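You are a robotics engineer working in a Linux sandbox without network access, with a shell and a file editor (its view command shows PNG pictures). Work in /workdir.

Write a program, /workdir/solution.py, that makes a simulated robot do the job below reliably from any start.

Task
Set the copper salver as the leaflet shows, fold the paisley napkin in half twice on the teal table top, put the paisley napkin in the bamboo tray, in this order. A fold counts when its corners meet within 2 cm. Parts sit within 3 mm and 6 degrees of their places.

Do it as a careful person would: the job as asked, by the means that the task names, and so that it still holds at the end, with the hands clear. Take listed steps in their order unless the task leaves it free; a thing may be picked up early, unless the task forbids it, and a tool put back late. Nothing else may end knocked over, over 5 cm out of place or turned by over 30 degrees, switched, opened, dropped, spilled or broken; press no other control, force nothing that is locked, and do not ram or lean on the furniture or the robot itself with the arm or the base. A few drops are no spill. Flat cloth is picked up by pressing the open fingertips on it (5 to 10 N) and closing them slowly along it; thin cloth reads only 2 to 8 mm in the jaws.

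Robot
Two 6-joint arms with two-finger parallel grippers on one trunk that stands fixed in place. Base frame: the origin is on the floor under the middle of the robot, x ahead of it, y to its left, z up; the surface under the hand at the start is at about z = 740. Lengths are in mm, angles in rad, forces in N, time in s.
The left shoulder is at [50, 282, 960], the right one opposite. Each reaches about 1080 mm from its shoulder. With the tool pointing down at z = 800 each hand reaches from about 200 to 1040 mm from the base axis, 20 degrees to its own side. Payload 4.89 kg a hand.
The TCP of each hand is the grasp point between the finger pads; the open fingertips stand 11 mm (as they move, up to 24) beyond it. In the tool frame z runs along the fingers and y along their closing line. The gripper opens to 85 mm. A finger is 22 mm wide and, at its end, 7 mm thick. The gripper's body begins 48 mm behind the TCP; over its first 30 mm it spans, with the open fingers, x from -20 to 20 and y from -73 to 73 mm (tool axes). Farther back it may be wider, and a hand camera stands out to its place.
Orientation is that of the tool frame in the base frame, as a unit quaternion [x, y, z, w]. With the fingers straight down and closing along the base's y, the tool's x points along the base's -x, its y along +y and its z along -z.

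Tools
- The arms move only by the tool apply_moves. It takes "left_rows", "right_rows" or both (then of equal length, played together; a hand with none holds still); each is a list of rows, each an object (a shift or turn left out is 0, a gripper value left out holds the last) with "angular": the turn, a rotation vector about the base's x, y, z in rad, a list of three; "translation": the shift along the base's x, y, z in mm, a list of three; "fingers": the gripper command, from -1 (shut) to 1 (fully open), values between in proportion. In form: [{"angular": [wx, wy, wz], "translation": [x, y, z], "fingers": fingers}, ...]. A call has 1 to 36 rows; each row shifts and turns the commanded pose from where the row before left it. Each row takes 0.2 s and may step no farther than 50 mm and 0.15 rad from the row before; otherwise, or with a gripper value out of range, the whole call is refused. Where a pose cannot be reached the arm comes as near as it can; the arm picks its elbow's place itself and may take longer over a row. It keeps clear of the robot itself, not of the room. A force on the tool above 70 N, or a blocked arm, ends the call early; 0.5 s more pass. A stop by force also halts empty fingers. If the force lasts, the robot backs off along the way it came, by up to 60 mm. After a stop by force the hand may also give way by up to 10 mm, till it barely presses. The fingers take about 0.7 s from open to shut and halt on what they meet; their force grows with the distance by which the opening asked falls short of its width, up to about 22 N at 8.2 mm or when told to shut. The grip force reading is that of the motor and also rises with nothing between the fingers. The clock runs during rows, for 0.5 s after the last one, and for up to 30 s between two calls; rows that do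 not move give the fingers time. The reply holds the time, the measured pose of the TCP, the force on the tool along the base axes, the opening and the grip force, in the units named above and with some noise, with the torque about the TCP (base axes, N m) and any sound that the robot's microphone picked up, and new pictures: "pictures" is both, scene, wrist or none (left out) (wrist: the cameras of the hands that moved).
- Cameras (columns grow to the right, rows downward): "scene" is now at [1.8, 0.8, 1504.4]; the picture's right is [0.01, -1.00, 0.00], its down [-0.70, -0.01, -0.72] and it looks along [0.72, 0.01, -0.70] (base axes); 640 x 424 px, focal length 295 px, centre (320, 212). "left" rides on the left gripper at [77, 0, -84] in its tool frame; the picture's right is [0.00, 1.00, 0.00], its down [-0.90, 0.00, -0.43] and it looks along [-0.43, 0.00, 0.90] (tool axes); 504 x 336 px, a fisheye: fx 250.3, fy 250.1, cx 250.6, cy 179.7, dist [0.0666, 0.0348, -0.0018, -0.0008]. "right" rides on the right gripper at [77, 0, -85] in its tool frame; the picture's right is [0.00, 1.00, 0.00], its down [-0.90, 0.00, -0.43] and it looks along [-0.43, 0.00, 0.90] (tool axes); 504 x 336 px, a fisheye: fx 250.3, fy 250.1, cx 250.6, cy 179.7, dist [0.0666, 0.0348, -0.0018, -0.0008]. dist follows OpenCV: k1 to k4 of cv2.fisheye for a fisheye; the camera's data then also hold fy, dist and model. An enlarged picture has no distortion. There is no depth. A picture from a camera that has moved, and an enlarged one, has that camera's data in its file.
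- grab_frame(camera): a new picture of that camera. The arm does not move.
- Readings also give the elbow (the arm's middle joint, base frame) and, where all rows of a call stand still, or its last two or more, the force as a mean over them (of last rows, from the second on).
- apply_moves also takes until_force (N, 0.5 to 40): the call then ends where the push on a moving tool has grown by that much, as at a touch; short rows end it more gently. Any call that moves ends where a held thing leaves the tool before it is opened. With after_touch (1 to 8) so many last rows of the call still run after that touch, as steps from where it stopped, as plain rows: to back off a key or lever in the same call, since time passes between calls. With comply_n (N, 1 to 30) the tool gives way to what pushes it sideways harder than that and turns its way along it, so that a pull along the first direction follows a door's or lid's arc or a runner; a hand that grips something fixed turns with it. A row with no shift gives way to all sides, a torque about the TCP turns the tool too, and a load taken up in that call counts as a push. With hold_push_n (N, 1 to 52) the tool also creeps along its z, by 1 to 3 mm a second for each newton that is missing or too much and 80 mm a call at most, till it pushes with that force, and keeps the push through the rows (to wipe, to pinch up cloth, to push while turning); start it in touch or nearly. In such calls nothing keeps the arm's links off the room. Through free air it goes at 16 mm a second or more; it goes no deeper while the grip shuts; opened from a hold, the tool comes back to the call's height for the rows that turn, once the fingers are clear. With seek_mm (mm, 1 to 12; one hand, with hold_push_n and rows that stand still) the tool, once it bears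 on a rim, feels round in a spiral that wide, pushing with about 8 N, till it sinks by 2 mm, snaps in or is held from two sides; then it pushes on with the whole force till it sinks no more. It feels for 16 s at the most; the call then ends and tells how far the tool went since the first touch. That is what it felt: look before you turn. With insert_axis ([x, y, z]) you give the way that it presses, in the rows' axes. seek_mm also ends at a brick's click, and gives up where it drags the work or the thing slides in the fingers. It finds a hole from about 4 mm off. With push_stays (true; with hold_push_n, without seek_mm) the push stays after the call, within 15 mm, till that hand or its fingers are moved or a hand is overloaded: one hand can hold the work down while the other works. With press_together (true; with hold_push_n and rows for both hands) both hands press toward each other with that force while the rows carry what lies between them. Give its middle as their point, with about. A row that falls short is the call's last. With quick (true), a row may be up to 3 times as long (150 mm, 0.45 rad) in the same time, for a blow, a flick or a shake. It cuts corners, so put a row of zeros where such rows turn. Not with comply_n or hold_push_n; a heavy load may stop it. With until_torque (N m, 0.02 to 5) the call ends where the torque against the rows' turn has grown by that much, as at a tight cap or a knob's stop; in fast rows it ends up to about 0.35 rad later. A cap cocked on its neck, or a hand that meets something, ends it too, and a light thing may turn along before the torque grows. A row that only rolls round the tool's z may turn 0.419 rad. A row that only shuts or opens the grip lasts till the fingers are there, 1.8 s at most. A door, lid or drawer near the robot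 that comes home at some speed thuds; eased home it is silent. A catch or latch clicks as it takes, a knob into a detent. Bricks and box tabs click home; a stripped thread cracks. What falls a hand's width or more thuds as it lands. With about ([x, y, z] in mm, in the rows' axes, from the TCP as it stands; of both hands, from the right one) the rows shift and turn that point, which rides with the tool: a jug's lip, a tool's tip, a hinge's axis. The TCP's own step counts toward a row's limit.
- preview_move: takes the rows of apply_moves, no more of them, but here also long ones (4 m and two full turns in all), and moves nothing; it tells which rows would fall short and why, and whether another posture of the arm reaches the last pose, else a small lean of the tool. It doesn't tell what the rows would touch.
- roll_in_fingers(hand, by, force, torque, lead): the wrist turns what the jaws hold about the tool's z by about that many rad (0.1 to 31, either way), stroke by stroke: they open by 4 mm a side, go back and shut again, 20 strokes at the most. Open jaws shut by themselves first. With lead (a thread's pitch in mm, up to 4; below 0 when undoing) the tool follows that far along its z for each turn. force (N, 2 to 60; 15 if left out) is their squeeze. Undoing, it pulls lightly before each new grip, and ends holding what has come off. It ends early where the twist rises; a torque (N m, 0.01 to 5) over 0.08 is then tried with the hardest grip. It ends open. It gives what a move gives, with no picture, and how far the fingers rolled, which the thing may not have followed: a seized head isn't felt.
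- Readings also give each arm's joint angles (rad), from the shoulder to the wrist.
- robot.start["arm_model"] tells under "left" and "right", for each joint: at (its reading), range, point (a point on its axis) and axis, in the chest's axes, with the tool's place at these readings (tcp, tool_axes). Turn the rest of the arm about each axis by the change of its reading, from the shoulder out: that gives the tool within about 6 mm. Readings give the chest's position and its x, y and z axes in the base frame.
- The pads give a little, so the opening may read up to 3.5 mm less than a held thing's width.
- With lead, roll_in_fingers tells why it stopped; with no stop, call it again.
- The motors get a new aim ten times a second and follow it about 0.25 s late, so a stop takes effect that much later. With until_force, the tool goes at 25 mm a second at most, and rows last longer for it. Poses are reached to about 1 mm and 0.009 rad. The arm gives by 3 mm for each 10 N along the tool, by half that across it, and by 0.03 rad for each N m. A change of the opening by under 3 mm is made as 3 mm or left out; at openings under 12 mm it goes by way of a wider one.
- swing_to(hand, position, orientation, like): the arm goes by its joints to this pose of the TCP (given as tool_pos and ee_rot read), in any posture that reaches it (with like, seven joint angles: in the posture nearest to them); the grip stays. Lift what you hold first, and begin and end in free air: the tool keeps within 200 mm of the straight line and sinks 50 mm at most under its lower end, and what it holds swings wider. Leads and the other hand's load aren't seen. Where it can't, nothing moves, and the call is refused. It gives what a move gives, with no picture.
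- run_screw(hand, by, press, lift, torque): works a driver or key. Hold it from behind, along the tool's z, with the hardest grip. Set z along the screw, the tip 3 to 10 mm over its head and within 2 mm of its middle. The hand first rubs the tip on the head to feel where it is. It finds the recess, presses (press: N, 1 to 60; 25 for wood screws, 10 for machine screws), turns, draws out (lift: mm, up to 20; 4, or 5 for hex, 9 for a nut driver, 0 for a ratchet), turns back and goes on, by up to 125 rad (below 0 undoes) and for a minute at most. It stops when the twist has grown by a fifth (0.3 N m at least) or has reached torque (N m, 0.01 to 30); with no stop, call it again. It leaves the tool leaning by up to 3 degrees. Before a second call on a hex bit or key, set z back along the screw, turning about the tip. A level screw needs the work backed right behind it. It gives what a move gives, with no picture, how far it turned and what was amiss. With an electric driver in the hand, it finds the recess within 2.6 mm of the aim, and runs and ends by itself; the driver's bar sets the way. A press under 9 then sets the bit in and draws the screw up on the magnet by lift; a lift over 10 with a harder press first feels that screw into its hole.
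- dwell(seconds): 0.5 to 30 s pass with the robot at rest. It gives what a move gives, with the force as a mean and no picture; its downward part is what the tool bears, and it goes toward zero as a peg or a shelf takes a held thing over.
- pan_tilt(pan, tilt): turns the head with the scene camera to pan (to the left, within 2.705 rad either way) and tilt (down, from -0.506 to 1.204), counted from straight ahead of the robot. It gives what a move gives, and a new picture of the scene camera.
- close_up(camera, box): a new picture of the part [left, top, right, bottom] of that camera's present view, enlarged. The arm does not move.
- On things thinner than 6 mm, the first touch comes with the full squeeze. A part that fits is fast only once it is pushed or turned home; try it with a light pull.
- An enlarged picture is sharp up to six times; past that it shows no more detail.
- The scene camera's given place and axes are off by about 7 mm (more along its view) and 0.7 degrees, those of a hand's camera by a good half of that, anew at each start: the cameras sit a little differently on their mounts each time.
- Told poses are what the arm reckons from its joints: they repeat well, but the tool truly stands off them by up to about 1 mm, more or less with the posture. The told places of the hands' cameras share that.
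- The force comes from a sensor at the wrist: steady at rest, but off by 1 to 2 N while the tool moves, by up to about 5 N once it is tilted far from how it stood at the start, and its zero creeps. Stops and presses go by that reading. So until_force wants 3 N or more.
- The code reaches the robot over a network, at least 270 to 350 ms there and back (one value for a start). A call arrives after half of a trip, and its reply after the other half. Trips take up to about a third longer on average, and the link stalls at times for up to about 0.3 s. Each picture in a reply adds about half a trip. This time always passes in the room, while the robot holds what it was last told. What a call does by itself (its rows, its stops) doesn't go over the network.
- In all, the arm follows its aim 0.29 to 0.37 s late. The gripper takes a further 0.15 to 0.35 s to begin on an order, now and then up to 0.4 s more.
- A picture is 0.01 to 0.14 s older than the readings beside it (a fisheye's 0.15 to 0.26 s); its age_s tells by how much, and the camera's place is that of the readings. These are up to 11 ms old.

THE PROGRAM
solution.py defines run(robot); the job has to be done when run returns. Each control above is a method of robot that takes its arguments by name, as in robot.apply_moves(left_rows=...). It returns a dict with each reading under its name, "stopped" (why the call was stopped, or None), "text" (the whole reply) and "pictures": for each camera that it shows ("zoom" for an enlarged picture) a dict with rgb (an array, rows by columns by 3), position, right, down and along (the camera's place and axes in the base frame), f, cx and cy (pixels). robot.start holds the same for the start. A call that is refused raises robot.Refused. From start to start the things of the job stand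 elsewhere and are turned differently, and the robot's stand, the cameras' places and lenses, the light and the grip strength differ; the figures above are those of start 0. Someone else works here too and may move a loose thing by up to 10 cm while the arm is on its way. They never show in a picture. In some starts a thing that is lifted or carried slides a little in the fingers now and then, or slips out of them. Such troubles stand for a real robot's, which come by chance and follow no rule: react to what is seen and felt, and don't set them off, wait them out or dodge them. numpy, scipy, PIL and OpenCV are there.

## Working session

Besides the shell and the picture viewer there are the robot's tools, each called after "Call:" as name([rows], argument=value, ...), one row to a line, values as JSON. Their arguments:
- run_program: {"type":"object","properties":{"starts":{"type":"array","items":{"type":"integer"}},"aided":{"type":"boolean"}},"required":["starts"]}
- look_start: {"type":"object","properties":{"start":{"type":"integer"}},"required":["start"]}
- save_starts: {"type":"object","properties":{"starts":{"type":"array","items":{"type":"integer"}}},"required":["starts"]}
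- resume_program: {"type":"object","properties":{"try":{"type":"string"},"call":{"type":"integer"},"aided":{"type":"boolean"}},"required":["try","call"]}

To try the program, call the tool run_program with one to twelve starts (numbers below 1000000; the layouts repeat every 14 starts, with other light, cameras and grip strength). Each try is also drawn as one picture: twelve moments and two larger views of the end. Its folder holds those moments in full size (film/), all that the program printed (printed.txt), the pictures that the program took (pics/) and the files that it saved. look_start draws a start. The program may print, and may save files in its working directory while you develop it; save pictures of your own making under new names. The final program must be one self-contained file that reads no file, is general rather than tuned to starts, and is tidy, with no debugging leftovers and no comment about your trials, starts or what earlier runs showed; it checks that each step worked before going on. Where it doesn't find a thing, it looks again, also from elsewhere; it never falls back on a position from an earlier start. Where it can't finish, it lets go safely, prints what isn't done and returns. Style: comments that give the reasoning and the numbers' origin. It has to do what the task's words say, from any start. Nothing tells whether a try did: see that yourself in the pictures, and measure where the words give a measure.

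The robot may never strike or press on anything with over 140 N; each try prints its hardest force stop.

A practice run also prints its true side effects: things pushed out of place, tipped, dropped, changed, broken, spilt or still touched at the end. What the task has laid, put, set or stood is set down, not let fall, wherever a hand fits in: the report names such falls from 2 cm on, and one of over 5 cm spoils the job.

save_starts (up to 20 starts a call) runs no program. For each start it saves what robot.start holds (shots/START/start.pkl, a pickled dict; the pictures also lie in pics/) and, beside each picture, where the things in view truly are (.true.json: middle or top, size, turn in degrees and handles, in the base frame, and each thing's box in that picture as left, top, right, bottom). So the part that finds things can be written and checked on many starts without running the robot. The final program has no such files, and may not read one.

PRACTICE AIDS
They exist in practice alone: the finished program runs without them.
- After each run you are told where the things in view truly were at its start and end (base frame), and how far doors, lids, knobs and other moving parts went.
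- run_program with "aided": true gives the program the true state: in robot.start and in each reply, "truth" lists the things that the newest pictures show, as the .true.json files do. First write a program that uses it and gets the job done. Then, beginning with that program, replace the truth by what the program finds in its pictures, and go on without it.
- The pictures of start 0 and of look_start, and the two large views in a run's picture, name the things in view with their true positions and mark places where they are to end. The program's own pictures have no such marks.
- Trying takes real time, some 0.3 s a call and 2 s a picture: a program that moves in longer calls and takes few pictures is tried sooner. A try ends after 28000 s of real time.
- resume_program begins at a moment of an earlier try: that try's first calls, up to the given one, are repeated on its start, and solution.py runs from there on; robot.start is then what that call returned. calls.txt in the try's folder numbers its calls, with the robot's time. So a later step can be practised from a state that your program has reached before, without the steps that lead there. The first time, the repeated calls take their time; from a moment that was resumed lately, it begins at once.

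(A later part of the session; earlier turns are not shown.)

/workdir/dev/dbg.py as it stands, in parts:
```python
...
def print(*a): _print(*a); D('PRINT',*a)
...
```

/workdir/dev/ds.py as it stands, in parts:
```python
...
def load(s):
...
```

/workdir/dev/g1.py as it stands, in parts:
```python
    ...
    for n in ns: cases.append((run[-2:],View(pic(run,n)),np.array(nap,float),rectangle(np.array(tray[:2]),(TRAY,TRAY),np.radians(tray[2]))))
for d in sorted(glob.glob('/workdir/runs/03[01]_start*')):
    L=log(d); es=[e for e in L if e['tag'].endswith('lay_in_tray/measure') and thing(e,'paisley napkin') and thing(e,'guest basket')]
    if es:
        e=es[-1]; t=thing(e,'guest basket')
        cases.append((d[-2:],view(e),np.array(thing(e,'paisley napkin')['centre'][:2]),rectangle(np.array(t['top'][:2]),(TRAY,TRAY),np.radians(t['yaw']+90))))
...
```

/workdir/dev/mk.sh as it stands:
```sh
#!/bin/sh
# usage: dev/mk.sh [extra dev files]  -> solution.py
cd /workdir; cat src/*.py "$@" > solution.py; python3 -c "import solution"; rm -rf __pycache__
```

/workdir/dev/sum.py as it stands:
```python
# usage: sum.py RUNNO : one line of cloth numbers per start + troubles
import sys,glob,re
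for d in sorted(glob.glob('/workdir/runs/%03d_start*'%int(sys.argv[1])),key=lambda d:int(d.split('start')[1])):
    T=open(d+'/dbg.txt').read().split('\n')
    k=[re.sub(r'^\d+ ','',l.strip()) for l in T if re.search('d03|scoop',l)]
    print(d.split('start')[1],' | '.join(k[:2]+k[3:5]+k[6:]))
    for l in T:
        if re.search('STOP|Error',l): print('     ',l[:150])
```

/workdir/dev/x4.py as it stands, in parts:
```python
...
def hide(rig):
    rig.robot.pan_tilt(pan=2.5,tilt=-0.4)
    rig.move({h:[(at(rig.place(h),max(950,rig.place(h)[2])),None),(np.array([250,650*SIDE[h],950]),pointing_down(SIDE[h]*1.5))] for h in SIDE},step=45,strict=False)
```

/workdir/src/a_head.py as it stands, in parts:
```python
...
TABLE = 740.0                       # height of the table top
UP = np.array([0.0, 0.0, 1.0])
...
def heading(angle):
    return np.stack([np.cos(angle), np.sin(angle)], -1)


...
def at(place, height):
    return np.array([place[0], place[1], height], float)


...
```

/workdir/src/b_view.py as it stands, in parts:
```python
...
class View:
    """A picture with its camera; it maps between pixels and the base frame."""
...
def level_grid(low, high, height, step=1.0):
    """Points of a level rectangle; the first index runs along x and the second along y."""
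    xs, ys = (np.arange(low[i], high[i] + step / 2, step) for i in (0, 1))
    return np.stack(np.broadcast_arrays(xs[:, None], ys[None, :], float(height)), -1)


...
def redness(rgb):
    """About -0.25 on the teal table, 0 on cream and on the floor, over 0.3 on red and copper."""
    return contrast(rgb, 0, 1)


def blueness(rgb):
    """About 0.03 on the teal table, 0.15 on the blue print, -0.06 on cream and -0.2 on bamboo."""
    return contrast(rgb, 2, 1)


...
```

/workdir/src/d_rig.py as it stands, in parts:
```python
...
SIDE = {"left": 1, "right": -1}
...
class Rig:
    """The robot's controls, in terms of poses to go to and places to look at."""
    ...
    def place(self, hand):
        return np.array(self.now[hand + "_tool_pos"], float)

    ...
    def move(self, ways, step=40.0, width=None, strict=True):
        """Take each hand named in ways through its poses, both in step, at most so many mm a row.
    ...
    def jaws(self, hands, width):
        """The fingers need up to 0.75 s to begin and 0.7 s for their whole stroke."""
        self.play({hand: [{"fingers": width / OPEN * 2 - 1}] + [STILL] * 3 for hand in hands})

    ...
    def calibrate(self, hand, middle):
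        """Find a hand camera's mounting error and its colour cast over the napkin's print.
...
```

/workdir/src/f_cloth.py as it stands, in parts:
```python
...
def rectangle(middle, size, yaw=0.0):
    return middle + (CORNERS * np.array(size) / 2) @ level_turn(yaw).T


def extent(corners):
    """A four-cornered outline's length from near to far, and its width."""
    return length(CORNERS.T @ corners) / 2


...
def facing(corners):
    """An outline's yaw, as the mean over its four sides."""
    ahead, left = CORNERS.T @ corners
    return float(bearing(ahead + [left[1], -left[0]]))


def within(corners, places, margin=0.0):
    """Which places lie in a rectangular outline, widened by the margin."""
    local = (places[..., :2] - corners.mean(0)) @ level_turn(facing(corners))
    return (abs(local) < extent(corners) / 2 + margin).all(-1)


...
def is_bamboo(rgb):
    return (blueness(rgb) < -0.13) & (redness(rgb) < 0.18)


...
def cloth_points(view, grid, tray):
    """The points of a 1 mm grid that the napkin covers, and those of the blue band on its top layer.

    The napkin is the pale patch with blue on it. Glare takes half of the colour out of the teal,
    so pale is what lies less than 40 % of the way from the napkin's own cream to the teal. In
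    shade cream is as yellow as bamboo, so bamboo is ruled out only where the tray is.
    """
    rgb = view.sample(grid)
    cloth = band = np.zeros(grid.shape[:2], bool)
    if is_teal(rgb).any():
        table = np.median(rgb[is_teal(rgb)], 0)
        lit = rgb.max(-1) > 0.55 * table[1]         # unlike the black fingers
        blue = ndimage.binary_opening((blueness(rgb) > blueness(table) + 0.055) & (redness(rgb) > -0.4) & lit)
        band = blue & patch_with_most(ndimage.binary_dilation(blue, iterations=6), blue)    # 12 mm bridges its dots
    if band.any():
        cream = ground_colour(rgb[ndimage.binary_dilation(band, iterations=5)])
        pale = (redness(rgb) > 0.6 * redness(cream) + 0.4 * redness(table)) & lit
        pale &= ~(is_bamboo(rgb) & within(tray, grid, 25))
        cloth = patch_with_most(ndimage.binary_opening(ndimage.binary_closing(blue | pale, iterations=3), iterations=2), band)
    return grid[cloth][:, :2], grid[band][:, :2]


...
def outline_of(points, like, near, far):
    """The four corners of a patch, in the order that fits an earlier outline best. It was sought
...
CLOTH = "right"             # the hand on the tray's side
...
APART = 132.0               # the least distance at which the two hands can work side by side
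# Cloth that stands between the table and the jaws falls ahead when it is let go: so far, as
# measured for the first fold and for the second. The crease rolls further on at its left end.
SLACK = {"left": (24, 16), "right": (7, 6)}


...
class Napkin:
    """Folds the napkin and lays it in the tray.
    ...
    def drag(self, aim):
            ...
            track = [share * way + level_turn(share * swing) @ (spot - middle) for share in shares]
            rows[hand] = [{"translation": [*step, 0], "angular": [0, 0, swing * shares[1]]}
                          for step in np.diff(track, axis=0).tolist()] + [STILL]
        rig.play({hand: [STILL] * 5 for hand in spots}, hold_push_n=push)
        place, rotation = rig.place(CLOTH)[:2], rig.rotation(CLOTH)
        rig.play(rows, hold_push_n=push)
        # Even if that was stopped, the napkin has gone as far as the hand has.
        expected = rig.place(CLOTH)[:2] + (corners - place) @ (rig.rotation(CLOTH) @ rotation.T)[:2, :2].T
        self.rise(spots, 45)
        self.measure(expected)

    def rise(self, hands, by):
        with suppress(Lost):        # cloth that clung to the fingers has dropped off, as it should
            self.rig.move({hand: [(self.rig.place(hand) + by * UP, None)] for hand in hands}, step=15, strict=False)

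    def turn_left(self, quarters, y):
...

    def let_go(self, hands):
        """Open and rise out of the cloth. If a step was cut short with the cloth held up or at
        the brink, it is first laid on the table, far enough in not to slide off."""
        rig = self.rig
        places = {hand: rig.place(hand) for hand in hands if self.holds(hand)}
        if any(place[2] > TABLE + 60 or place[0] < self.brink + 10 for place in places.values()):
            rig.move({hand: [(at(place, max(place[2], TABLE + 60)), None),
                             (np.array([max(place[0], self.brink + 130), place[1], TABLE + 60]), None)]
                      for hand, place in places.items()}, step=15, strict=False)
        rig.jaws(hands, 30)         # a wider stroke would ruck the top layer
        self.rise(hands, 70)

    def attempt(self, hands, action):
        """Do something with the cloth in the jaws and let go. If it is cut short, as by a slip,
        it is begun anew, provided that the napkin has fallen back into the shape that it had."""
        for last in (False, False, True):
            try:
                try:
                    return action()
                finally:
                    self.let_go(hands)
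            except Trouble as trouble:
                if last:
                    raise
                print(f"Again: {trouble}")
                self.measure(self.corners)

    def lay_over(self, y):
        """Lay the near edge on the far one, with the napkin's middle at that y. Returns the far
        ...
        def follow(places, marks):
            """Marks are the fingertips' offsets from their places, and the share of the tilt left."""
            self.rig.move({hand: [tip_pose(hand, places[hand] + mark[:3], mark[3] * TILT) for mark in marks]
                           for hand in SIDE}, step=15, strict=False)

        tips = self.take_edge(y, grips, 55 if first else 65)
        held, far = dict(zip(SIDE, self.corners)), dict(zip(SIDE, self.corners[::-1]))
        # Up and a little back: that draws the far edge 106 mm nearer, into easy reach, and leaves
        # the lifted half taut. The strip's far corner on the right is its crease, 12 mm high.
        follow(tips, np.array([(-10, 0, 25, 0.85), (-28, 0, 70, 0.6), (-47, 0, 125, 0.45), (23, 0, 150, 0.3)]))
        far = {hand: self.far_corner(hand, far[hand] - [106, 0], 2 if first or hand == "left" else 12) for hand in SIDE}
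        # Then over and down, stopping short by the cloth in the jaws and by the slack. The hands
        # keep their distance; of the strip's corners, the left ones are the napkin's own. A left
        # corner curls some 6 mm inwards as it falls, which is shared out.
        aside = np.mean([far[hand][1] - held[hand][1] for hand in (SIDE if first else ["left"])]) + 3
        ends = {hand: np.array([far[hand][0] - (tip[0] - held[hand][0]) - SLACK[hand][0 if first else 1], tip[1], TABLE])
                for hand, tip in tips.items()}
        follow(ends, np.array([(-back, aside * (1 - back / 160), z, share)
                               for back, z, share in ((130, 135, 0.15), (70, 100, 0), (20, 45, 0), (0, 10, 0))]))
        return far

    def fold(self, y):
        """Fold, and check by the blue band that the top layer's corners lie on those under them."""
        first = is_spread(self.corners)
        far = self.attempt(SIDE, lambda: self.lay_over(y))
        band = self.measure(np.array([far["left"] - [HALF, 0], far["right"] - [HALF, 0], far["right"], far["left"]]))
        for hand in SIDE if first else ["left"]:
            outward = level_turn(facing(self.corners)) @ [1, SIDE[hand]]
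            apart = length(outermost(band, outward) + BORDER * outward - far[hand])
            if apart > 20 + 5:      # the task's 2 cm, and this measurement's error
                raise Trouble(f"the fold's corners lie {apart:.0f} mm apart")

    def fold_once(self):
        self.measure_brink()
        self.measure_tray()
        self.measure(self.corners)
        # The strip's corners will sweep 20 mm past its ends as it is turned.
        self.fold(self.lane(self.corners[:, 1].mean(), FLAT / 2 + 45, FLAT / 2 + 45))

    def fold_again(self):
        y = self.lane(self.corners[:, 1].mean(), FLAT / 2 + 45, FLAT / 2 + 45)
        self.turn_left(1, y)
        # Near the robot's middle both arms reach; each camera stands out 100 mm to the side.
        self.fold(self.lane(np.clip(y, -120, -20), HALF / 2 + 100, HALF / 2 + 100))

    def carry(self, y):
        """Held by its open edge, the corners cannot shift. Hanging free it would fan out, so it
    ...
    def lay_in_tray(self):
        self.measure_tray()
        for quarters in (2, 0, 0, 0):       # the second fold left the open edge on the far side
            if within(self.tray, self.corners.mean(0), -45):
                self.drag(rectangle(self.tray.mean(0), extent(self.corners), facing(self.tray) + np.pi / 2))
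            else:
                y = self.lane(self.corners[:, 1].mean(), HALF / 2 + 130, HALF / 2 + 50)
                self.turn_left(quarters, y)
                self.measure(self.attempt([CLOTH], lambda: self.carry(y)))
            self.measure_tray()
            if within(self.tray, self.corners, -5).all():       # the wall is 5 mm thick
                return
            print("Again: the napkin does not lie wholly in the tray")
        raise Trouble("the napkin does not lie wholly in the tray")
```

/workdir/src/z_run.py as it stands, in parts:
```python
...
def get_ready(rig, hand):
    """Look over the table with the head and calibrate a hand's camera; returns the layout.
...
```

```bash
cd /workdir; sed -i "s#e\['tag'\].endswith('lay_in_tray/measure')#e['tag'].endswith('/measure')#; s#03\[01\]_start#0[23][019]_start#" dev/g1.py; sed -i "s#        e=es\[-1\]; t=thing(e,'guest basket')#        e=es[-1]; t=thing(e,'guest basket')\n        if length(np.array(t['top'][:2])-thing(e,'paisley napkin')['centre'][:2])>50: continue#" dev/g1.py; python3 dev/g1.py | tail -n +9
```

```text
28 cream -0.051 [-8.5 -7.  -5.3] bamboo [-23.7 -18.6 -17.6] | cool cream [-12.5  -10.67  -8.06] bamboo [-34.35 -27.87 -26.55]
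29 cream -0.049 [-7.6 -6.4 -5. ] bamboo [-21.5 -17.2 -16.3] | cool cream [-11.62 -10.03  -7.77] bamboo [-31.98 -26.41 -25.17]
30 cream -0.049 [-8.2 -6.8 -5.1] bamboo [-22.4 -19.1 -18.2] | cool cream [-12.37 -10.59  -8.03] bamboo [-32.74 -28.45 -27.32]
31 cream -0.045 [-6.  -5.5 -4.6] bamboo [-25.6 -20.1 -18.3] | cool cream [-9.66 -8.7  -7.31] bamboo [-36.28 -29.8  -27.57]
33 cream -0.050 [-8.3 -6.7 -5.1] bamboo [-23.8 -19.1 -18.1] | cool cream [-12.83 -10.56  -8.01] bamboo [-34.99 -29.07 -27.81]
34 cream -0.051 [-7.9 -6.9 -5.2] bamboo [-23.1 -18.5 -17.6] | cool cream [-12.02 -10.72  -8.23] bamboo [-33.85 -28.15 -26.94]
35 cream -0.049 [-6.1 -5.6 -5. ] bamboo [-24.8 -19.4 -18.3] | cool cream [-10.33  -9.18  -7.89] bamboo [-35.7  -29.19 -27.67]
36 cream -0.049 [-6.6 -5.9 -5. ] bamboo [-23.2 -17.7 -16.4] | cool cream [-10.32  -9.36  -7.71] bamboo [-33.98 -26.86 -25.25]
37 cream -0.050 [-7.6 -5.9 -5. ] bamboo [-28.1 -22.5 -20.5] | cool cream [-11.46  -9.46  -7.7 ] bamboo [-39.92 -33.04 -30.54]
38 cream -0.050 [-9.  -7.7 -5.1] bamboo [-23.6 -18.5 -17.2] | cool cream [-13.14 -11.42  -7.96] bamboo [-33.87 -27.57 -25.8 ]
39 cream -0.046 [-8.7 -7.2 -4.7] bamboo [-25.7 -21.6 -20. ] | cool cream [-12.91 -10.93  -7.45] bamboo [-36.47 -31.62 -29.48]
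40 cream -0.049 [-7.2 -6.1 -5. ] bamboo [-26.9 -20.7 -18.2] | cool cream [-10.83  -9.73  -7.73] bamboo [-37.85 -30.48 -27.2 ]
41 cream -0.054 [-9.3 -7.3 -5.4] bamboo [-27.5 -19.5 -17.8] | cool cream [-13.78 -11.35  -8.44] bamboo [-39.08 -29.43 -27.15]
19 cream -0.025 [-5.7 -3.7 -2.6] bamboo [-19.1 -13.7 -12.4] | cool cream [-9.1  -6.72 -4.7 ] bamboo [-28.73 -21.76 -20.05]
49 cream -0.035 [-6.6 -4.5 -3.5] bamboo [-17.8 -13.5 -12.6] | cool cream [-10.17  -7.65  -5.76] bamboo [-27.14 -21.6  -20.28]
50 cream -0.044 [-8.3 -6.8 -4.5] bamboo [-21.9 -16.3 -15.1] | cool cream [-12.25 -10.24  -7.15] bamboo [-31.79 -24.73 -23.13]
51 cream -0.028 [-6.  -4.4 -3. ] bamboo [-22.  -15.4 -13.9] | cool cream [-9.44 -7.42 -5.17] bamboo [-32.01 -23.89 -22.01]
53 cream -0.030 [-6.  -3.9 -3. ] bamboo [-15.9 -11.7 -10.7] | cool cream [-9.41 -7.06 -5.06] bamboo [-24.82 -19.21 -17.81]
54 cream -0.032 [-6.1 -4.4 -3.3] bamboo [-17.2 -13.1 -11.8] | cool cream [-9.74 -7.56 -5.39] bamboo [-26.49 -21.13 -19.26]
55 cream -0.035 [-6.2 -5.  -3.6] bamboo [-19.  -13.1 -12.1] | cool cream [-9.78 -8.24 -5.81] bamboo [-28.69 -20.98 -19.57]
```

```bash
cd /workdir; cp -r src dev/src_032; python3 - <<'E'
p='src/f_cloth.py'; s=open(p).read()
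def rep(a,b):
    global s
    assert s.count(a)==1,(s.count(a),a); s=s.replace(a,b)
rep("return (blueness(rgb) < -0.13) & (redness(rgb) < 0.18)","return (blueness(rgb) < -0.085) & (redness(rgb) < 0.18)")
rep("""    so pale is what lies less than 40 % of the way from the napkin's own cream to the teal. In
    shade cream is as yellow as bamboo, so bamboo is ruled out only where the tray is.
""","""    so pale is what lies less than 40 % of the way from the napkin's own cream to the teal. Where
    the tray is, the same goes for the way to the bamboo's yellow.
""")
rep("""        pale &= ~(is_bamboo(rgb) & within(tray, grid, 25))
""","""        wood = is_bamboo(rgb) & within(tray, grid, 25)
        if wood.any():
            yellow = blueness(rgb) < 0.6 * blueness(cream) + 0.4 * np.median(blueness(rgb[wood]))
            pale &= ~(yellow & (redness(rgb) < 0.18) & within(tray, grid, 25))
""")
rep("""# Cloth that stands between the table and the jaws falls ahead when it is let go: so far, as
# measured for the first fold and for the second. The crease rolls further on at its left end.
SLACK = {"left": (24, 16), "right": (7, 6)}
""","""# The cloth's bends take up some of its length, so the hands go further than a sharp fold would
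# need: by so much, as measured for the first fold and for the second.
ALLOWANCE = {"left": (0, 8), "right": (17, 18)}
""")
rep('''    def let_go(self, hands):
        """Open and rise out of the cloth. If a step was cut short with the cloth held up or at
        the brink, it is first laid on the table, far enough in not to slide off."""
''','''    def let_go(self, hands, ahead):
        """Open, and wipe the hem that stands in the jaws down in the direction ahead; a wide stroke
        of the fingers would ruck the top layer. If a step was cut short with the cloth held up or
        at the brink, it is first laid on the table, far enough in not to slide off."""
''')
rep("""        rig.jaws(hands, 30)         # a wider stroke would ruck the top layer
        self.rise(hands, 70)

    def attempt(self, hands, action):""","""        rig.jaws(hands, min(map(rig.width, hands)) + 12)
        self.withdraw(hands, [at(35 * ahead, 10), at(35 * ahead, 60)])

    def attempt(self, hands, ahead, action):""")
rep("self.let_go(hands)","self.let_go(hands, ahead)")
rep("""    def rise(self, hands, by):
        with suppress(Lost):        # cloth that clung to the fingers has dropped off, as it should
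            self.rig.move({hand: [(self.rig.place(hand) + by * UP, None)] for hand in hands}, step=15, strict=False)
""","""    def withdraw(self, hands, offsets):
        ways = {hand: [(self.rig.place(hand) + offset, None) for offset in offsets] for hand in hands}
        with suppress(Lost):        # cloth that clung to the fingers has dropped off, as it should
            self.rig.move(ways, step=10, strict=False)
""")
rep("self.rise(spots, 45)","self.withdraw(spots, [45 * UP])")
rep("""        # Then over and down, stopping short by the cloth in the jaws and by the slack. The hands
        # keep their distance; of the strip's corners, the left ones are the napkin's own. A left
        # corner curls some 6 mm inwards as it falls, which is shared out.
""","""        # Then over and down, aiming short by the cloth in the jaws. The cloth hangs straight, so
        # a slope of 45 degrees lays it without slack; the hands stop 24 mm up, too high to crumple
        # it. They keep their distance; of the strip's corners, the left ones are the napkin's own.
        # A left corner curls some 6 mm inwards as it falls, which is shared out.
""")
rep("- SLACK[hand][0 if first else 1]","+ ALLOWANCE[hand][0 if first else 1]")
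rep("""        follow(ends, np.array([(-back, aside * (1 - back / 160), z, share)
                               for back, z, share in ((130, 135, 0.15), (70, 100, 0), (20, 45, 0), (0, 10, 0))]))
""","""        follow(ends, np.array([(-160, 0.2 * aside, 135, 0.15), (-103, 0.7 * aside, 100, 0),
                               (-60, aside, 60, 0), (-26, aside, 24, 0)]))
""")
rep("self.attempt(SIDE, lambda: self.lay_over(y))","self.attempt(SIDE, heading(0.0), lambda: self.lay_over(y))")
rep("self.attempt([CLOTH], lambda: self.carry(y))","self.attempt([CLOTH], heading(facing(self.tray) - np.pi / 2), lambda: self.carry(y))")
open(p,'w').write(s)
E
cat > dev/g2.py <<'E'
exec(open('/workdir/dev/rp.py').read())
for name,d,nap,tray in pickle.load(open('/workdir/dev/traycases.pkl','rb')):
    v=View.__new__(View); v.__dict__=d
    near=(588 if nap[0]<0 else 588)+3
    g=level_grid((near,nap[1]-330),(near+600,nap[1]+330),TABLE+2)
    p,b=cloth_points(v,g,tray); like=rectangle(nap,(168,168),facing(tray)+np.pi/2); c=outline_of(p,like,near,near+600)
    print(name,extent(c).round(),(c.mean(0)-nap).round(),within(tray,c,-5).all(),end=' | ')
E
python3 dev/g2.py; cat dev/lay.py dev/var.py dev/x4run.py
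```

```text
56 [169. 174.] [15.  2.] True | 56 [166. 171.] [16. -0.] True | 56 [160. 170.] [15.  3.] True | 56 [167. 172.] [15.  0.] True | 59 [180. 175.] [ 0. -0.] True | 59 [177. 170.] [ 3. -2.] True | 59 [175. 166.] [ 5. -2.] True | 59 [178. 171.] [ 2. -1.] True | 28 [182. 170.] [3. 4.] True | 29 [175. 166.] [2. 2.] True | 30 [176. 167.] [4. 3.] True | 31 [178. 173.] [3. 3.] True | 33 [177. 170.] [2. 3.] True | 34 [178. 169.] [4. 3.] True | 35 [178. 172.] [2. 3.] True | 36 [180. 174.] [1. 5.] True | 37 [174. 173.] [4. 4.] True | 38 [179. 168.] [3. 5.] True | 39 [174. 174.] [5. 4.] True | 40 [176. 170.] [6. 5.] True | 41 [179. 168.] [4. 4.] True | 19 [172. 176.] [3. 4.] True | 49 [172. 173.] [3. 2.] True | 50 [179. 172.] [3. 5.] True | 51 [182. 169.] [4. 4.] True | 53 [169. 173.] [6. 4.] True | 54 [164. 179.] [3. 7.] True | 55 [180. 173.] [4. 4.] True | LAYOUTS={0: [651.0, -4.0], 1: [626.0, -13.0], 2: [644.0, 64.0], 3: [716.0, 190.0], 4: [676.0, 18.0], 5: [676.0, 85.0], 6: [606.0, 102.0], 7: [674.0, 3.0], 8: [664.0, 20.0], 9: [683.0, 11.0], 10: [705.0, 199.0], 11: [630.0, 33.0], 12: [674.0, 9.0], 13: [711.0, 89.0]}
def layout(robot):
    t=[x for x in robot.start.get("truth") or [] if x["name"]=="paisley napkin"]
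    return min(LAYOUTS,key=lambda n:length(np.array(LAYOUTS[n])-t[0]["own_corners"][0][:2])) if t else None
OPENING=50
_A=dict(OPENING=30,DROP=(22,0,42))
_B=dict(OPENING=30,DROP=(14,0,47))
_C=dict(OPENING=50,DROP=(26,0,38))
_D=dict(OPENING=30,DROP=(18,-0.3,50))
VAR={n:(_A,_B,_C,_D)[n%4] for n in range(14)}
def _let_go(self,hands):
    rig=self.rig; o=np.array([self.brink,0,740]); fold=len(hands)==2
    if not fold:
        rig.look(CLOTH); C=np.array(tnap()['own_corners']); D('   held MAX %.0f'%max(length(a-c) for a in C for c in C), I(rig.place(CLOTH)))
    rig.jaws(hands,50 if fold else OPENING)
    if not fold: rig.look(CLOTH)
    self.rise(hands,70)
Napkin.let_go=_let_go
def _run(robot):
    rig=Rig(robot); n=layout(robot); V=VAR.get(n,{}); D('variant',n,V); globals().update(V)
    try:
        get_ready(rig,'left'); table,salver,napkin,tray=get_ready(rig,'right')
        N=Napkin(rig,table,salver,napkin,tray); N.fold_once(); N.fold_again(); N.lay_in_tray()
    except Trouble as t: print('TROUBLE',t)
    hide(rig)
```

```bash
cd /workdir; cat > dev/x4run.py <<'E'
def _run(robot):
    rig=Rig(robot)
    try:
        table,salver,napkin,tray=get_ready(rig,'right')
        rig.calibrate('left',napkin+[-75,70])
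        N=Napkin(rig,table,salver,napkin,tray); N.fold_once(); N.fold_again(); N.lay_in_tray()
    except Trouble as t: print('TROUBLE',t)
    hide(rig)
E
dev/mk.sh dev/dbg.py dev/x4.py dev/x4run.py
```

```text
(no output)
```

Call:
run_program(starts=[62,63,64,65,66,67,68,69], aided=true)

```text
start 62: the program ran to its end; ended at 48 s after 23 calls; force stops 0; side effects: none; picture: runs/037_start62/film.png
truly, at the start (base frame, mm): glass holder middle [686.0, 448.0, 760.0], turned 107.0 degrees; guest glass middle [783.0, 547.0, 780.0], turned 114.0 degrees; glass holder middle [751.0, 348.0, 760.0], turned 87.0 degrees; guest glass middle [631.0, 284.0, 780.0], turned -144.0 degrees; sugar pot middle [748.0, 164.0, 760.0], turned -95.0 degrees; sugar pot lid middle [658.0, 193.0, 755.0], turned -97.0 degrees; paisley napkin middle [788.0, -70.0, 740.0], its own corners [[606.0, 102.0, 741.0], [620.0, -241.0, 741.0], [961.0, -235.0, 741.0], [947.0, 109.0, 741.0]], 100% lying open; teal table top top [963.0, -50.0, 740.0], turned -90.0 degrees; guest basket top [875.0, -435.0, 745.0], turned -82.0 degrees; copper salver middle [878.0, 280.0, 746.0], turned -90.0 degrees; bamboo tray middle [875.0, -435.0, 754.0], turned -82.0 degrees
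truly, at the end (base frame, mm): glass holder middle [686.0, 448.0, 760.0], turned 107.0 degrees; guest glass middle [783.0, 547.0, 780.0], turned 114.0 degrees; glass holder middle [751.0, 348.0, 760.0], turned 87.0 degrees; guest glass middle [631.0, 284.0, 780.0], turned -144.0 degrees; sugar pot middle [748.0, 164.0, 760.0], turned -95.0 degrees; sugar pot lid middle [658.0, 193.0, 755.0], turned -97.0 degrees; paisley napkin middle [788.0, -70.0, 740.0], its own corners [[606.0, 102.0, 741.0], [620.0, -241.0, 741.0], [961.0, -235.0, 741.0], [947.0, 109.0, 741.0]], 100% lying open; teal table top top [963.0, -50.0, 740.0], turned -90.0 degrees; guest basket top [875.0, -435.0, 745.0], turned -82.0 degrees
TROUBLE the left hand ended 44 mm off its aim

start 63: the program ran to its end; ended at 282 s after 113 calls; force stops 0; side effects: none; picture: runs/037_start63/film.png
truly, at the start (base frame, mm): glass holder middle [840.0, 344.0, 760.0], turned 57.0 degrees; guest glass middle [735.0, 287.0, 780.0], turned 101.0 degrees; glass holder middle [782.0, 180.0, 760.0], turned 93.0 degrees; guest glass middle [703.0, 195.0, 780.0], turned 4.0 degrees; sugar pot middle [795.0, 90.0, 760.0], turned -89.0 degrees; sugar pot lid middle [706.0, 84.0, 755.0], turned 101.0 degrees; paisley napkin middle [853.0, -172.0, 740.0], its own corners [[674.0, 3.0, 741.0], [682.0, -341.0, 741.0], [1023.0, -339.0, 741.0], [1015.0, 4.0, 741.0]], 100% lying open; teal table top top [1013.0, -150.0, 740.0], turned -90.0 degrees; guest basket top [883.0, -508.0, 745.0], turned -93.0 degrees; copper salver middle [928.0, 180.0, 746.0], turned -90.0 degrees; bamboo tray middle [883.0, -508.0, 754.0], turned -93.0 degrees
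truly, at the end (base frame, mm): guest glass middle [735.0, 287.0, 780.0], turned 101.0 degrees; glass holder middle [782.0, 180.0, 760.0], turned 93.0 degrees; guest glass middle [703.0, 195.0, 780.0], turned 4.0 degrees; sugar pot middle [795.0, 90.0, 760.0], turned -89.0 degrees; sugar pot lid middle [706.0, 84.0, 755.0], turned 101.0 degrees; paisley napkin middle [881.0, -507.0, 749.0], its own corners [[956.0, -597.0, 748.0], [952.0, -590.0, 747.0], [963.0, -591.0, 746.0], [961.0, -587.0, 750.0]], 27% lying open; teal table top top [1013.0, -150.0, 740.0], turned -90.0 degrees; guest basket top [883.0, -508.0, 745.0], turned -93.0 degrees

start 64: the program ran to its end; ended at 43 s after 23 calls; force stops 0; side effects: none; picture: runs/037_start64/film.png
truly, at the start (base frame, mm): glass holder middle [850.0, 386.0, 760.0], turned 134.0 degrees; guest glass middle [683.0, 355.0, 780.0], turned -88.0 degrees; glass holder middle [695.0, 191.0, 760.0], turned 89.0 degrees; guest glass middle [713.0, 88.0, 780.0], turned -1.0 degrees; sugar pot middle [605.0, 250.0, 760.0], turned -120.0 degrees; sugar pot lid middle [637.0, 105.0, 755.0], turned -88.0 degrees; paisley napkin middle [840.0, -158.0, 740.0], its own corners [[664.0, 20.0, 741.0], [666.0, -324.0, 741.0], [1007.0, -328.0, 741.0], [1005.0, 15.0, 741.0]], 100% lying open; teal table top top [963.0, -150.0, 740.0], turned -90.0 degrees; guest basket top [871.0, -462.0, 745.0], turned -90.0 degrees; bamboo tray middle [871.0, -462.0, 754.0], turned -90.0 degrees; copper salver middle [878.0, 180.0, 746.0], turned -90.0 degrees
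truly, at the end (base frame, mm): glass holder middle [850.0, 386.0, 760.0], turned 134.0 degrees; guest glass middle [683.0, 355.0, 780.0], turned -88.0 degrees; glass holder middle [695.0, 191.0, 760.0], turned 89.0 degrees; guest glass middle [713.0, 88.0, 780.0], turned -1.0 degrees; sugar pot middle [605.0, 250.0, 760.0], turned -120.0 degrees; sugar pot lid middle [637.0, 105.0, 755.0], turned -88.0 degrees; paisley napkin middle [840.0, -158.0, 740.0], its own corners [[664.0, 20.0, 741.0], [666.0, -324.0, 741.0], [1007.0, -328.0, 741.0], [1005.0, 15.0, 741.0]], 100% lying open; teal table top top [963.0, -150.0, 740.0], turned -90.0 degrees; guest basket top [871.0, -462.0, 745.0], turned -90.0 degrees; bamboo tray middle [871.0, -462.0, 754.0], turned -90.0 degrees; copper salver middle [878.0, 180.0, 746.0], turned -90.0 degrees
TROUBLE the left hand ended 26 mm off its aim

start 65: the program ran to its end; ended at 41 s after 23 calls; force stops 0; side effects: none; picture: runs/037_start65/film.png
truly, at the start (base frame, mm): glass holder middle [867.0, 338.0, 760.0], turned 56.0 degrees; guest glass middle [669.0, 267.0, 780.0], turned -84.0 degrees; glass holder middle [750.0, 181.0, 760.0], turned 92.0 degrees; guest glass middle [653.0, 358.0, 780.0], turned 156.0 degrees; sugar pot middle [649.0, 180.0, 760.0], turned -82.0 degrees; sugar pot lid middle [650.0, 65.0, 755.0], turned 54.0 degrees; paisley napkin middle [851.0, -175.0, 740.0], its own corners [[683.0, 11.0, 741.0], [670.0, -333.0, 741.0], [1011.0, -353.0, 741.0], [1024.0, -9.0, 741.0]], 100% lying open; teal table top top [963.0, -150.0, 740.0], turned -90.0 degrees; guest basket top [839.0, -517.0, 745.0], turned -94.0 degrees; bamboo tray middle [839.0, -517.0, 754.0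], turned -94.0 degrees; copper salver middle [878.0, 180.0, 746.0], turned -90.0 degrees
truly, at the end (base frame, mm): glass holder middle [867.0, 338.0, 760.0], turned 56.0 degrees; guest glass middle [669.0, 267.0, 780.0], turned -84.0 degrees; glass holder middle [750.0, 181.0, 760.0], turned 92.0 degrees; guest glass middle [653.0, 358.0, 780.0], turned 156.0 degrees; sugar pot middle [649.0, 180.0, 760.0], turned -82.0 degrees; sugar pot lid middle [650.0, 65.0, 755.0], turned 54.0 degrees; paisley napkin middle [851.0, -175.0, 740.0], its own corners [[683.0, 11.0, 741.0], [670.0, -333.0, 741.0], [1011.0, -353.0, 741.0], [1024.0, -9.0, 741.0]], 100% lying open; teal table top top [963.0, -150.0, 740.0], turned -90.0 degrees; guest basket top [839.0, -517.0, 745.0], turned -94.0 degrees; bamboo tray middle [839.0, -517.0, 754.0], turned -94.0 degrees; copper salver middle [878.0, 180.0, 746.0], turned -90.0 degrees
TROUBLE the left hand ended 27 mm off its aim

start 66: the program ran to its end; ended at 48 s after 23 calls; force stops 0; side effects: none; picture: runs/037_start66/film.png
truly, at the start (base frame, mm): glass holder middle [786.0, 558.0, 760.0], turned -169.0 degrees; guest glass middle [700.0, 456.0, 780.0], turned 104.0 degrees; glass holder middle [771.0, 351.0, 760.0], turned 91.0 degrees; guest glass middle [687.0, 372.0, 780.0], turned -85.0 degrees; sugar pot middle [767.0, 257.0, 760.0], turned 94.0 degrees; sugar pot lid middle [681.0, 287.0, 755.0], turned -115.0 degrees; paisley napkin middle [880.0, 20.0, 740.0], its own corners [[705.0, 199.0, 741.0], [705.0, -144.0, 741.0], [1046.0, -151.0, 741.0], [1046.0, 192.0, 741.0]], 100% lying open; teal table top top [1013.0, 50.0, 740.0], turned -90.0 degrees; guest basket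 top [913.0, -329.0, 745.0], turned -79.0 degrees; copper salver middle [928.0, 380.0, 746.0], turned -90.0 degrees
truly, at the end (base frame, mm): glass holder middle [786.0, 558.0, 760.0], turned -169.0 degrees; guest glass middle [700.0, 456.0, 780.0], turned 104.0 degrees; glass holder middle [771.0, 351.0, 760.0], turned 91.0 degrees; guest glass middle [687.0, 372.0, 780.0], turned -85.0 degrees; sugar pot middle [767.0, 257.0, 760.0], turned 94.0 degrees; sugar pot lid middle [681.0, 287.0, 755.0], turned -115.0 degrees; paisley napkin middle [880.0, 20.0, 740.0], its own corners [[705.0, 199.0, 741.0], [705.0, -144.0, 741.0], [1046.0, -151.0, 741.0], [1046.0, 192.0, 741.0]], 100% lying open; teal table top top [1013.0, 50.0, 740.0], turned -90.0 degrees
TROUBLE the left hand ended 44 mm off its aim

start 67: the program ran to its end; ended at 49 s after 23 calls; force stops 0; side effects: none; picture: runs/037_start67/film.png
truly, at the start (base frame, mm): glass holder middle [687.0, 423.0, 760.0], turned 91.0 degrees; guest glass middle [826.0, 379.0, 780.0], turned 127.0 degrees; glass holder middle [670.0, 179.0, 760.0], turned 77.0 degrees; guest glass middle [721.0, 315.0, 780.0], turned -89.0 degrees; sugar pot middle [735.0, 83.0, 760.0], turned -92.0 degrees; sugar pot lid middle [648.0, 69.0, 755.0], turned -90.0 degrees; paisley napkin middle [819.0, -131.0, 740.0], its own corners [[630.0, 33.0, 741.0], [658.0, -309.0, 741.0], [999.0, -288.0, 741.0], [971.0, 54.0, 741.0]], 100% lying open; teal table top top [963.0, -150.0, 740.0], turned -90.0 degrees; guest basket top [791.0, -551.0, 745.0], turned -100.0 degrees; copper salver middle [878.0, 180.0, 746.0], turned -90.0 degrees
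truly, at the end (base frame, mm): glass holder middle [687.0, 423.0, 760.0], turned 91.0 degrees; guest glass middle [826.0, 379.0, 780.0], turned 127.0 degrees; glass holder middle [670.0, 179.0, 760.0], turned 77.0 degrees; guest glass middle [721.0, 315.0, 780.0], turned -89.0 degrees; sugar pot middle [735.0, 83.0, 760.0], turned -92.0 degrees; sugar pot lid middle [648.0, 69.0, 755.0], turned -90.0 degrees; paisley napkin middle [819.0, -131.0, 740.0], its own corners [[630.0, 33.0, 741.0], [658.0, -309.0, 741.0], [999.0, -288.0, 741.0], [971.0, 54.0, 741.0]], 100% lying open; teal table top top [963.0, -150.0, 740.0], turned -90.0 degrees; guest basket top [791.0, -551.0, 745.0], turned -100.0 degrees
TROUBLE the left hand ended 36 mm off its aim

start 68: the program ran to its end; ended at 294 s after 111 calls; force stops 0; side effects: none; picture: runs/037_start68/film.png
truly, at the start (base frame, mm): glass holder middle [813.0, 332.0, 760.0], turned 154.0 degrees; guest glass middle [792.0, 436.0, 780.0], turned 169.0 degrees; glass holder middle [735.0, 219.0, 760.0], turned 89.0 degrees; guest glass middle [645.0, 157.0, 780.0], turned -143.0 degrees; sugar pot middle [738.0, 95.0, 760.0], turned 10.0 degrees; sugar pot lid middle [688.0, 311.0, 755.0], turned 112.0 degrees; paisley napkin middle [854.0, -165.0, 740.0], its own corners [[674.0, 9.0, 741.0], [683.0, -334.0, 741.0], [1025.0, -332.0, 741.0], [1016.0, 11.0, 741.0]], 100% lying open; teal table top top [963.0, -150.0, 740.0], turned -90.0 degrees; guest basket top [831.0, -522.0, 745.0], turned -110.0 degrees; bamboo tray middle [831.0, -522.0, 754.0], turned -110.0 degrees; copper salver middle [878.0, 180.0, 746.0], turned -90.0 degrees
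truly, at the end (base frame, mm): glass holder middle [735.0, 219.0, 760.0], turned 89.0 degrees; guest glass middle [645.0, 157.0, 780.0], turned -143.0 degrees; sugar pot middle [738.0, 95.0, 760.0], turned 10.0 degrees; sugar pot lid middle [688.0, 311.0, 755.0], turned 112.0 degrees; paisley napkin middle [832.0, -517.0, 750.0], its own corners [[873.0, -628.0, 747.0], [877.0, -615.0, 747.0], [881.0, -621.0, 746.0], [884.0, -616.0, 749.0]], 27% lying open; teal table top top [963.0, -150.0, 740.0], turned -90.0 degrees; guest basket top [831.0, -522.0, 745.0], turned -110.0 degrees

start 69: the program ran to its end; ended at 41 s after 23 calls; force stops 0; side effects: none; picture: runs/037_start69/film.png
truly, at the start (base frame, mm): glass holder middle [893.0, 524.0, 760.0], turned 155.0 degrees; guest glass middle [688.0, 351.0, 780.0], turned -88.0 degrees; glass holder middle [792.0, 409.0, 760.0], turned 171.0 degrees; guest glass middle [730.0, 264.0, 780.0], turned 105.0 degrees; sugar pot middle [788.0, 170.0, 760.0], turned -106.0 degrees; sugar pot lid middle [697.0, 166.0, 755.0], turned -118.0 degrees; paisley napkin middle [889.0, -87.0, 740.0], its own corners [[711.0, 89.0, 741.0], [717.0, -254.0, 741.0], [1058.0, -255.0, 741.0], [1052.0, 88.0, 741.0]], 100% lying open; teal table top top [1013.0, -50.0, 740.0], turned -90.0 degrees; guest basket top [930.0, -466.0, 745.0], turned -95.0 degrees; bamboo tray middle [930.0, -466.0, 754.0], turned -95.0 degrees
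truly, at the end (base frame, mm): glass holder middle [893.0, 524.0, 760.0], turned 155.0 degrees; guest glass middle [688.0, 351.0, 780.0], turned -88.0 degrees; glass holder middle [792.0, 409.0, 760.0], turned 171.0 degrees; guest glass middle [730.0, 264.0, 780.0], turned 105.0 degrees; sugar pot middle [788.0, 170.0, 760.0], turned -106.0 degrees; sugar pot lid middle [697.0, 166.0, 755.0], turned -118.0 degrees; paisley napkin middle [889.0, -87.0, 740.0], its own corners [[711.0, 89.0, 741.0], [717.0, -254.0, 741.0], [1058.0, -255.0, 741.0], [1052.0, 88.0, 741.0]], 100% lying open; teal table top top [1013.0, -50.0, 740.0], turned -90.0 degrees; guest basket top [930.0, -466.0, 745.0], turned -95.0 degrees; bamboo tray middle [930.0, -466.0, 754.0], turned -95.0 degrees
TROUBLE the left hand ended 27 mm off its aim
```

```bash
cd /workdir; python3 dev/sum.py 37; grep -h -A3 "far r" runs/037_start6[23]/dbg.txt | head -30
```

```text
62 
63 scoop [1.5, 1.5] | d03 [-4,0] d12 [-13,3] | scoop [2.7, 2.0] | d03 [5,-2] d12 [-1,-12] d32 [4,-4] MAX 12 | scoop [4.1] | d03 [-5,-10] d12 [-11,1] d32 [-2,4] MAX 11
64 
65 
66 
67 
68 scoop [1.5, 2.0] | d03 [-4,2] d12 [-8,7] | scoop [2.4, 2.0] | d03 [10,-2] d12 [-6,-7] d32 [1,-1] MAX 17 | scoop [3.5] | d03 [-11,-12] d12 [-4,6] d32 [3,5] MAX 16
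69 
55 far r [208,-335] exp [-1,1] T [[14,12],[13,-330],[211,-337],[209,7]] 1.5
60 seen [[37,9],[41,-341],[211,-335],[204,7]] T [[203,7],[200,-334],[213,-337],[207,7]] top 18
   top [199,5] [198,-329]
   d03 [-4,0] d12 [-13,3]
--
79 far r [219,-193] exp [2,21] T [[13,-42],[207,-39],[209,-27],[13,-39]] 2.
84 seen [[38,-27],[70,-215],[230,-191],[210,-27]] T [[214,-31],[204,-37],[205,-25],[209,-29]] top 35
   top [206,-28] [233,-205]
   d03 [5,-2] d12 [-1,-12] d32 [4,-4] MAX 12
```

```bash
cd /workdir; sed -i "s/        rig.calibrate('left'/        rig.park(); rig.calibrate('left'/" dev/x4run.py; python3 - <<'E'
p='src/f_cloth.py'; s=open(p).read()
def rep(a,b):
    global s
    assert s.count(a)==1,(s.count(a),a); s=s.replace(a,b)
rep('ALLOWANCE = {"left": (0, 8), "right": (17, 18)}','ALLOWANCE = {"left": (3, 3), "right": (26, 10)}')
rep("""        # A left corner curls some 6 mm inwards as it falls, which is shared out.
""","""        # The first fold's top layer will be the inner one of the second, and so come out 6 mm
        # longer; that is shared between its two ends. In the second the left corners curl inwards.
""")
rep("""else ["left"])]) + 3""","""else ["left"])]) + (-3 if first else 5)""")
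open(p,'w').write(s)
E
dev/mk.sh dev/dbg.py dev/x4.py dev/x4run.py
```

```text
(no output)
```

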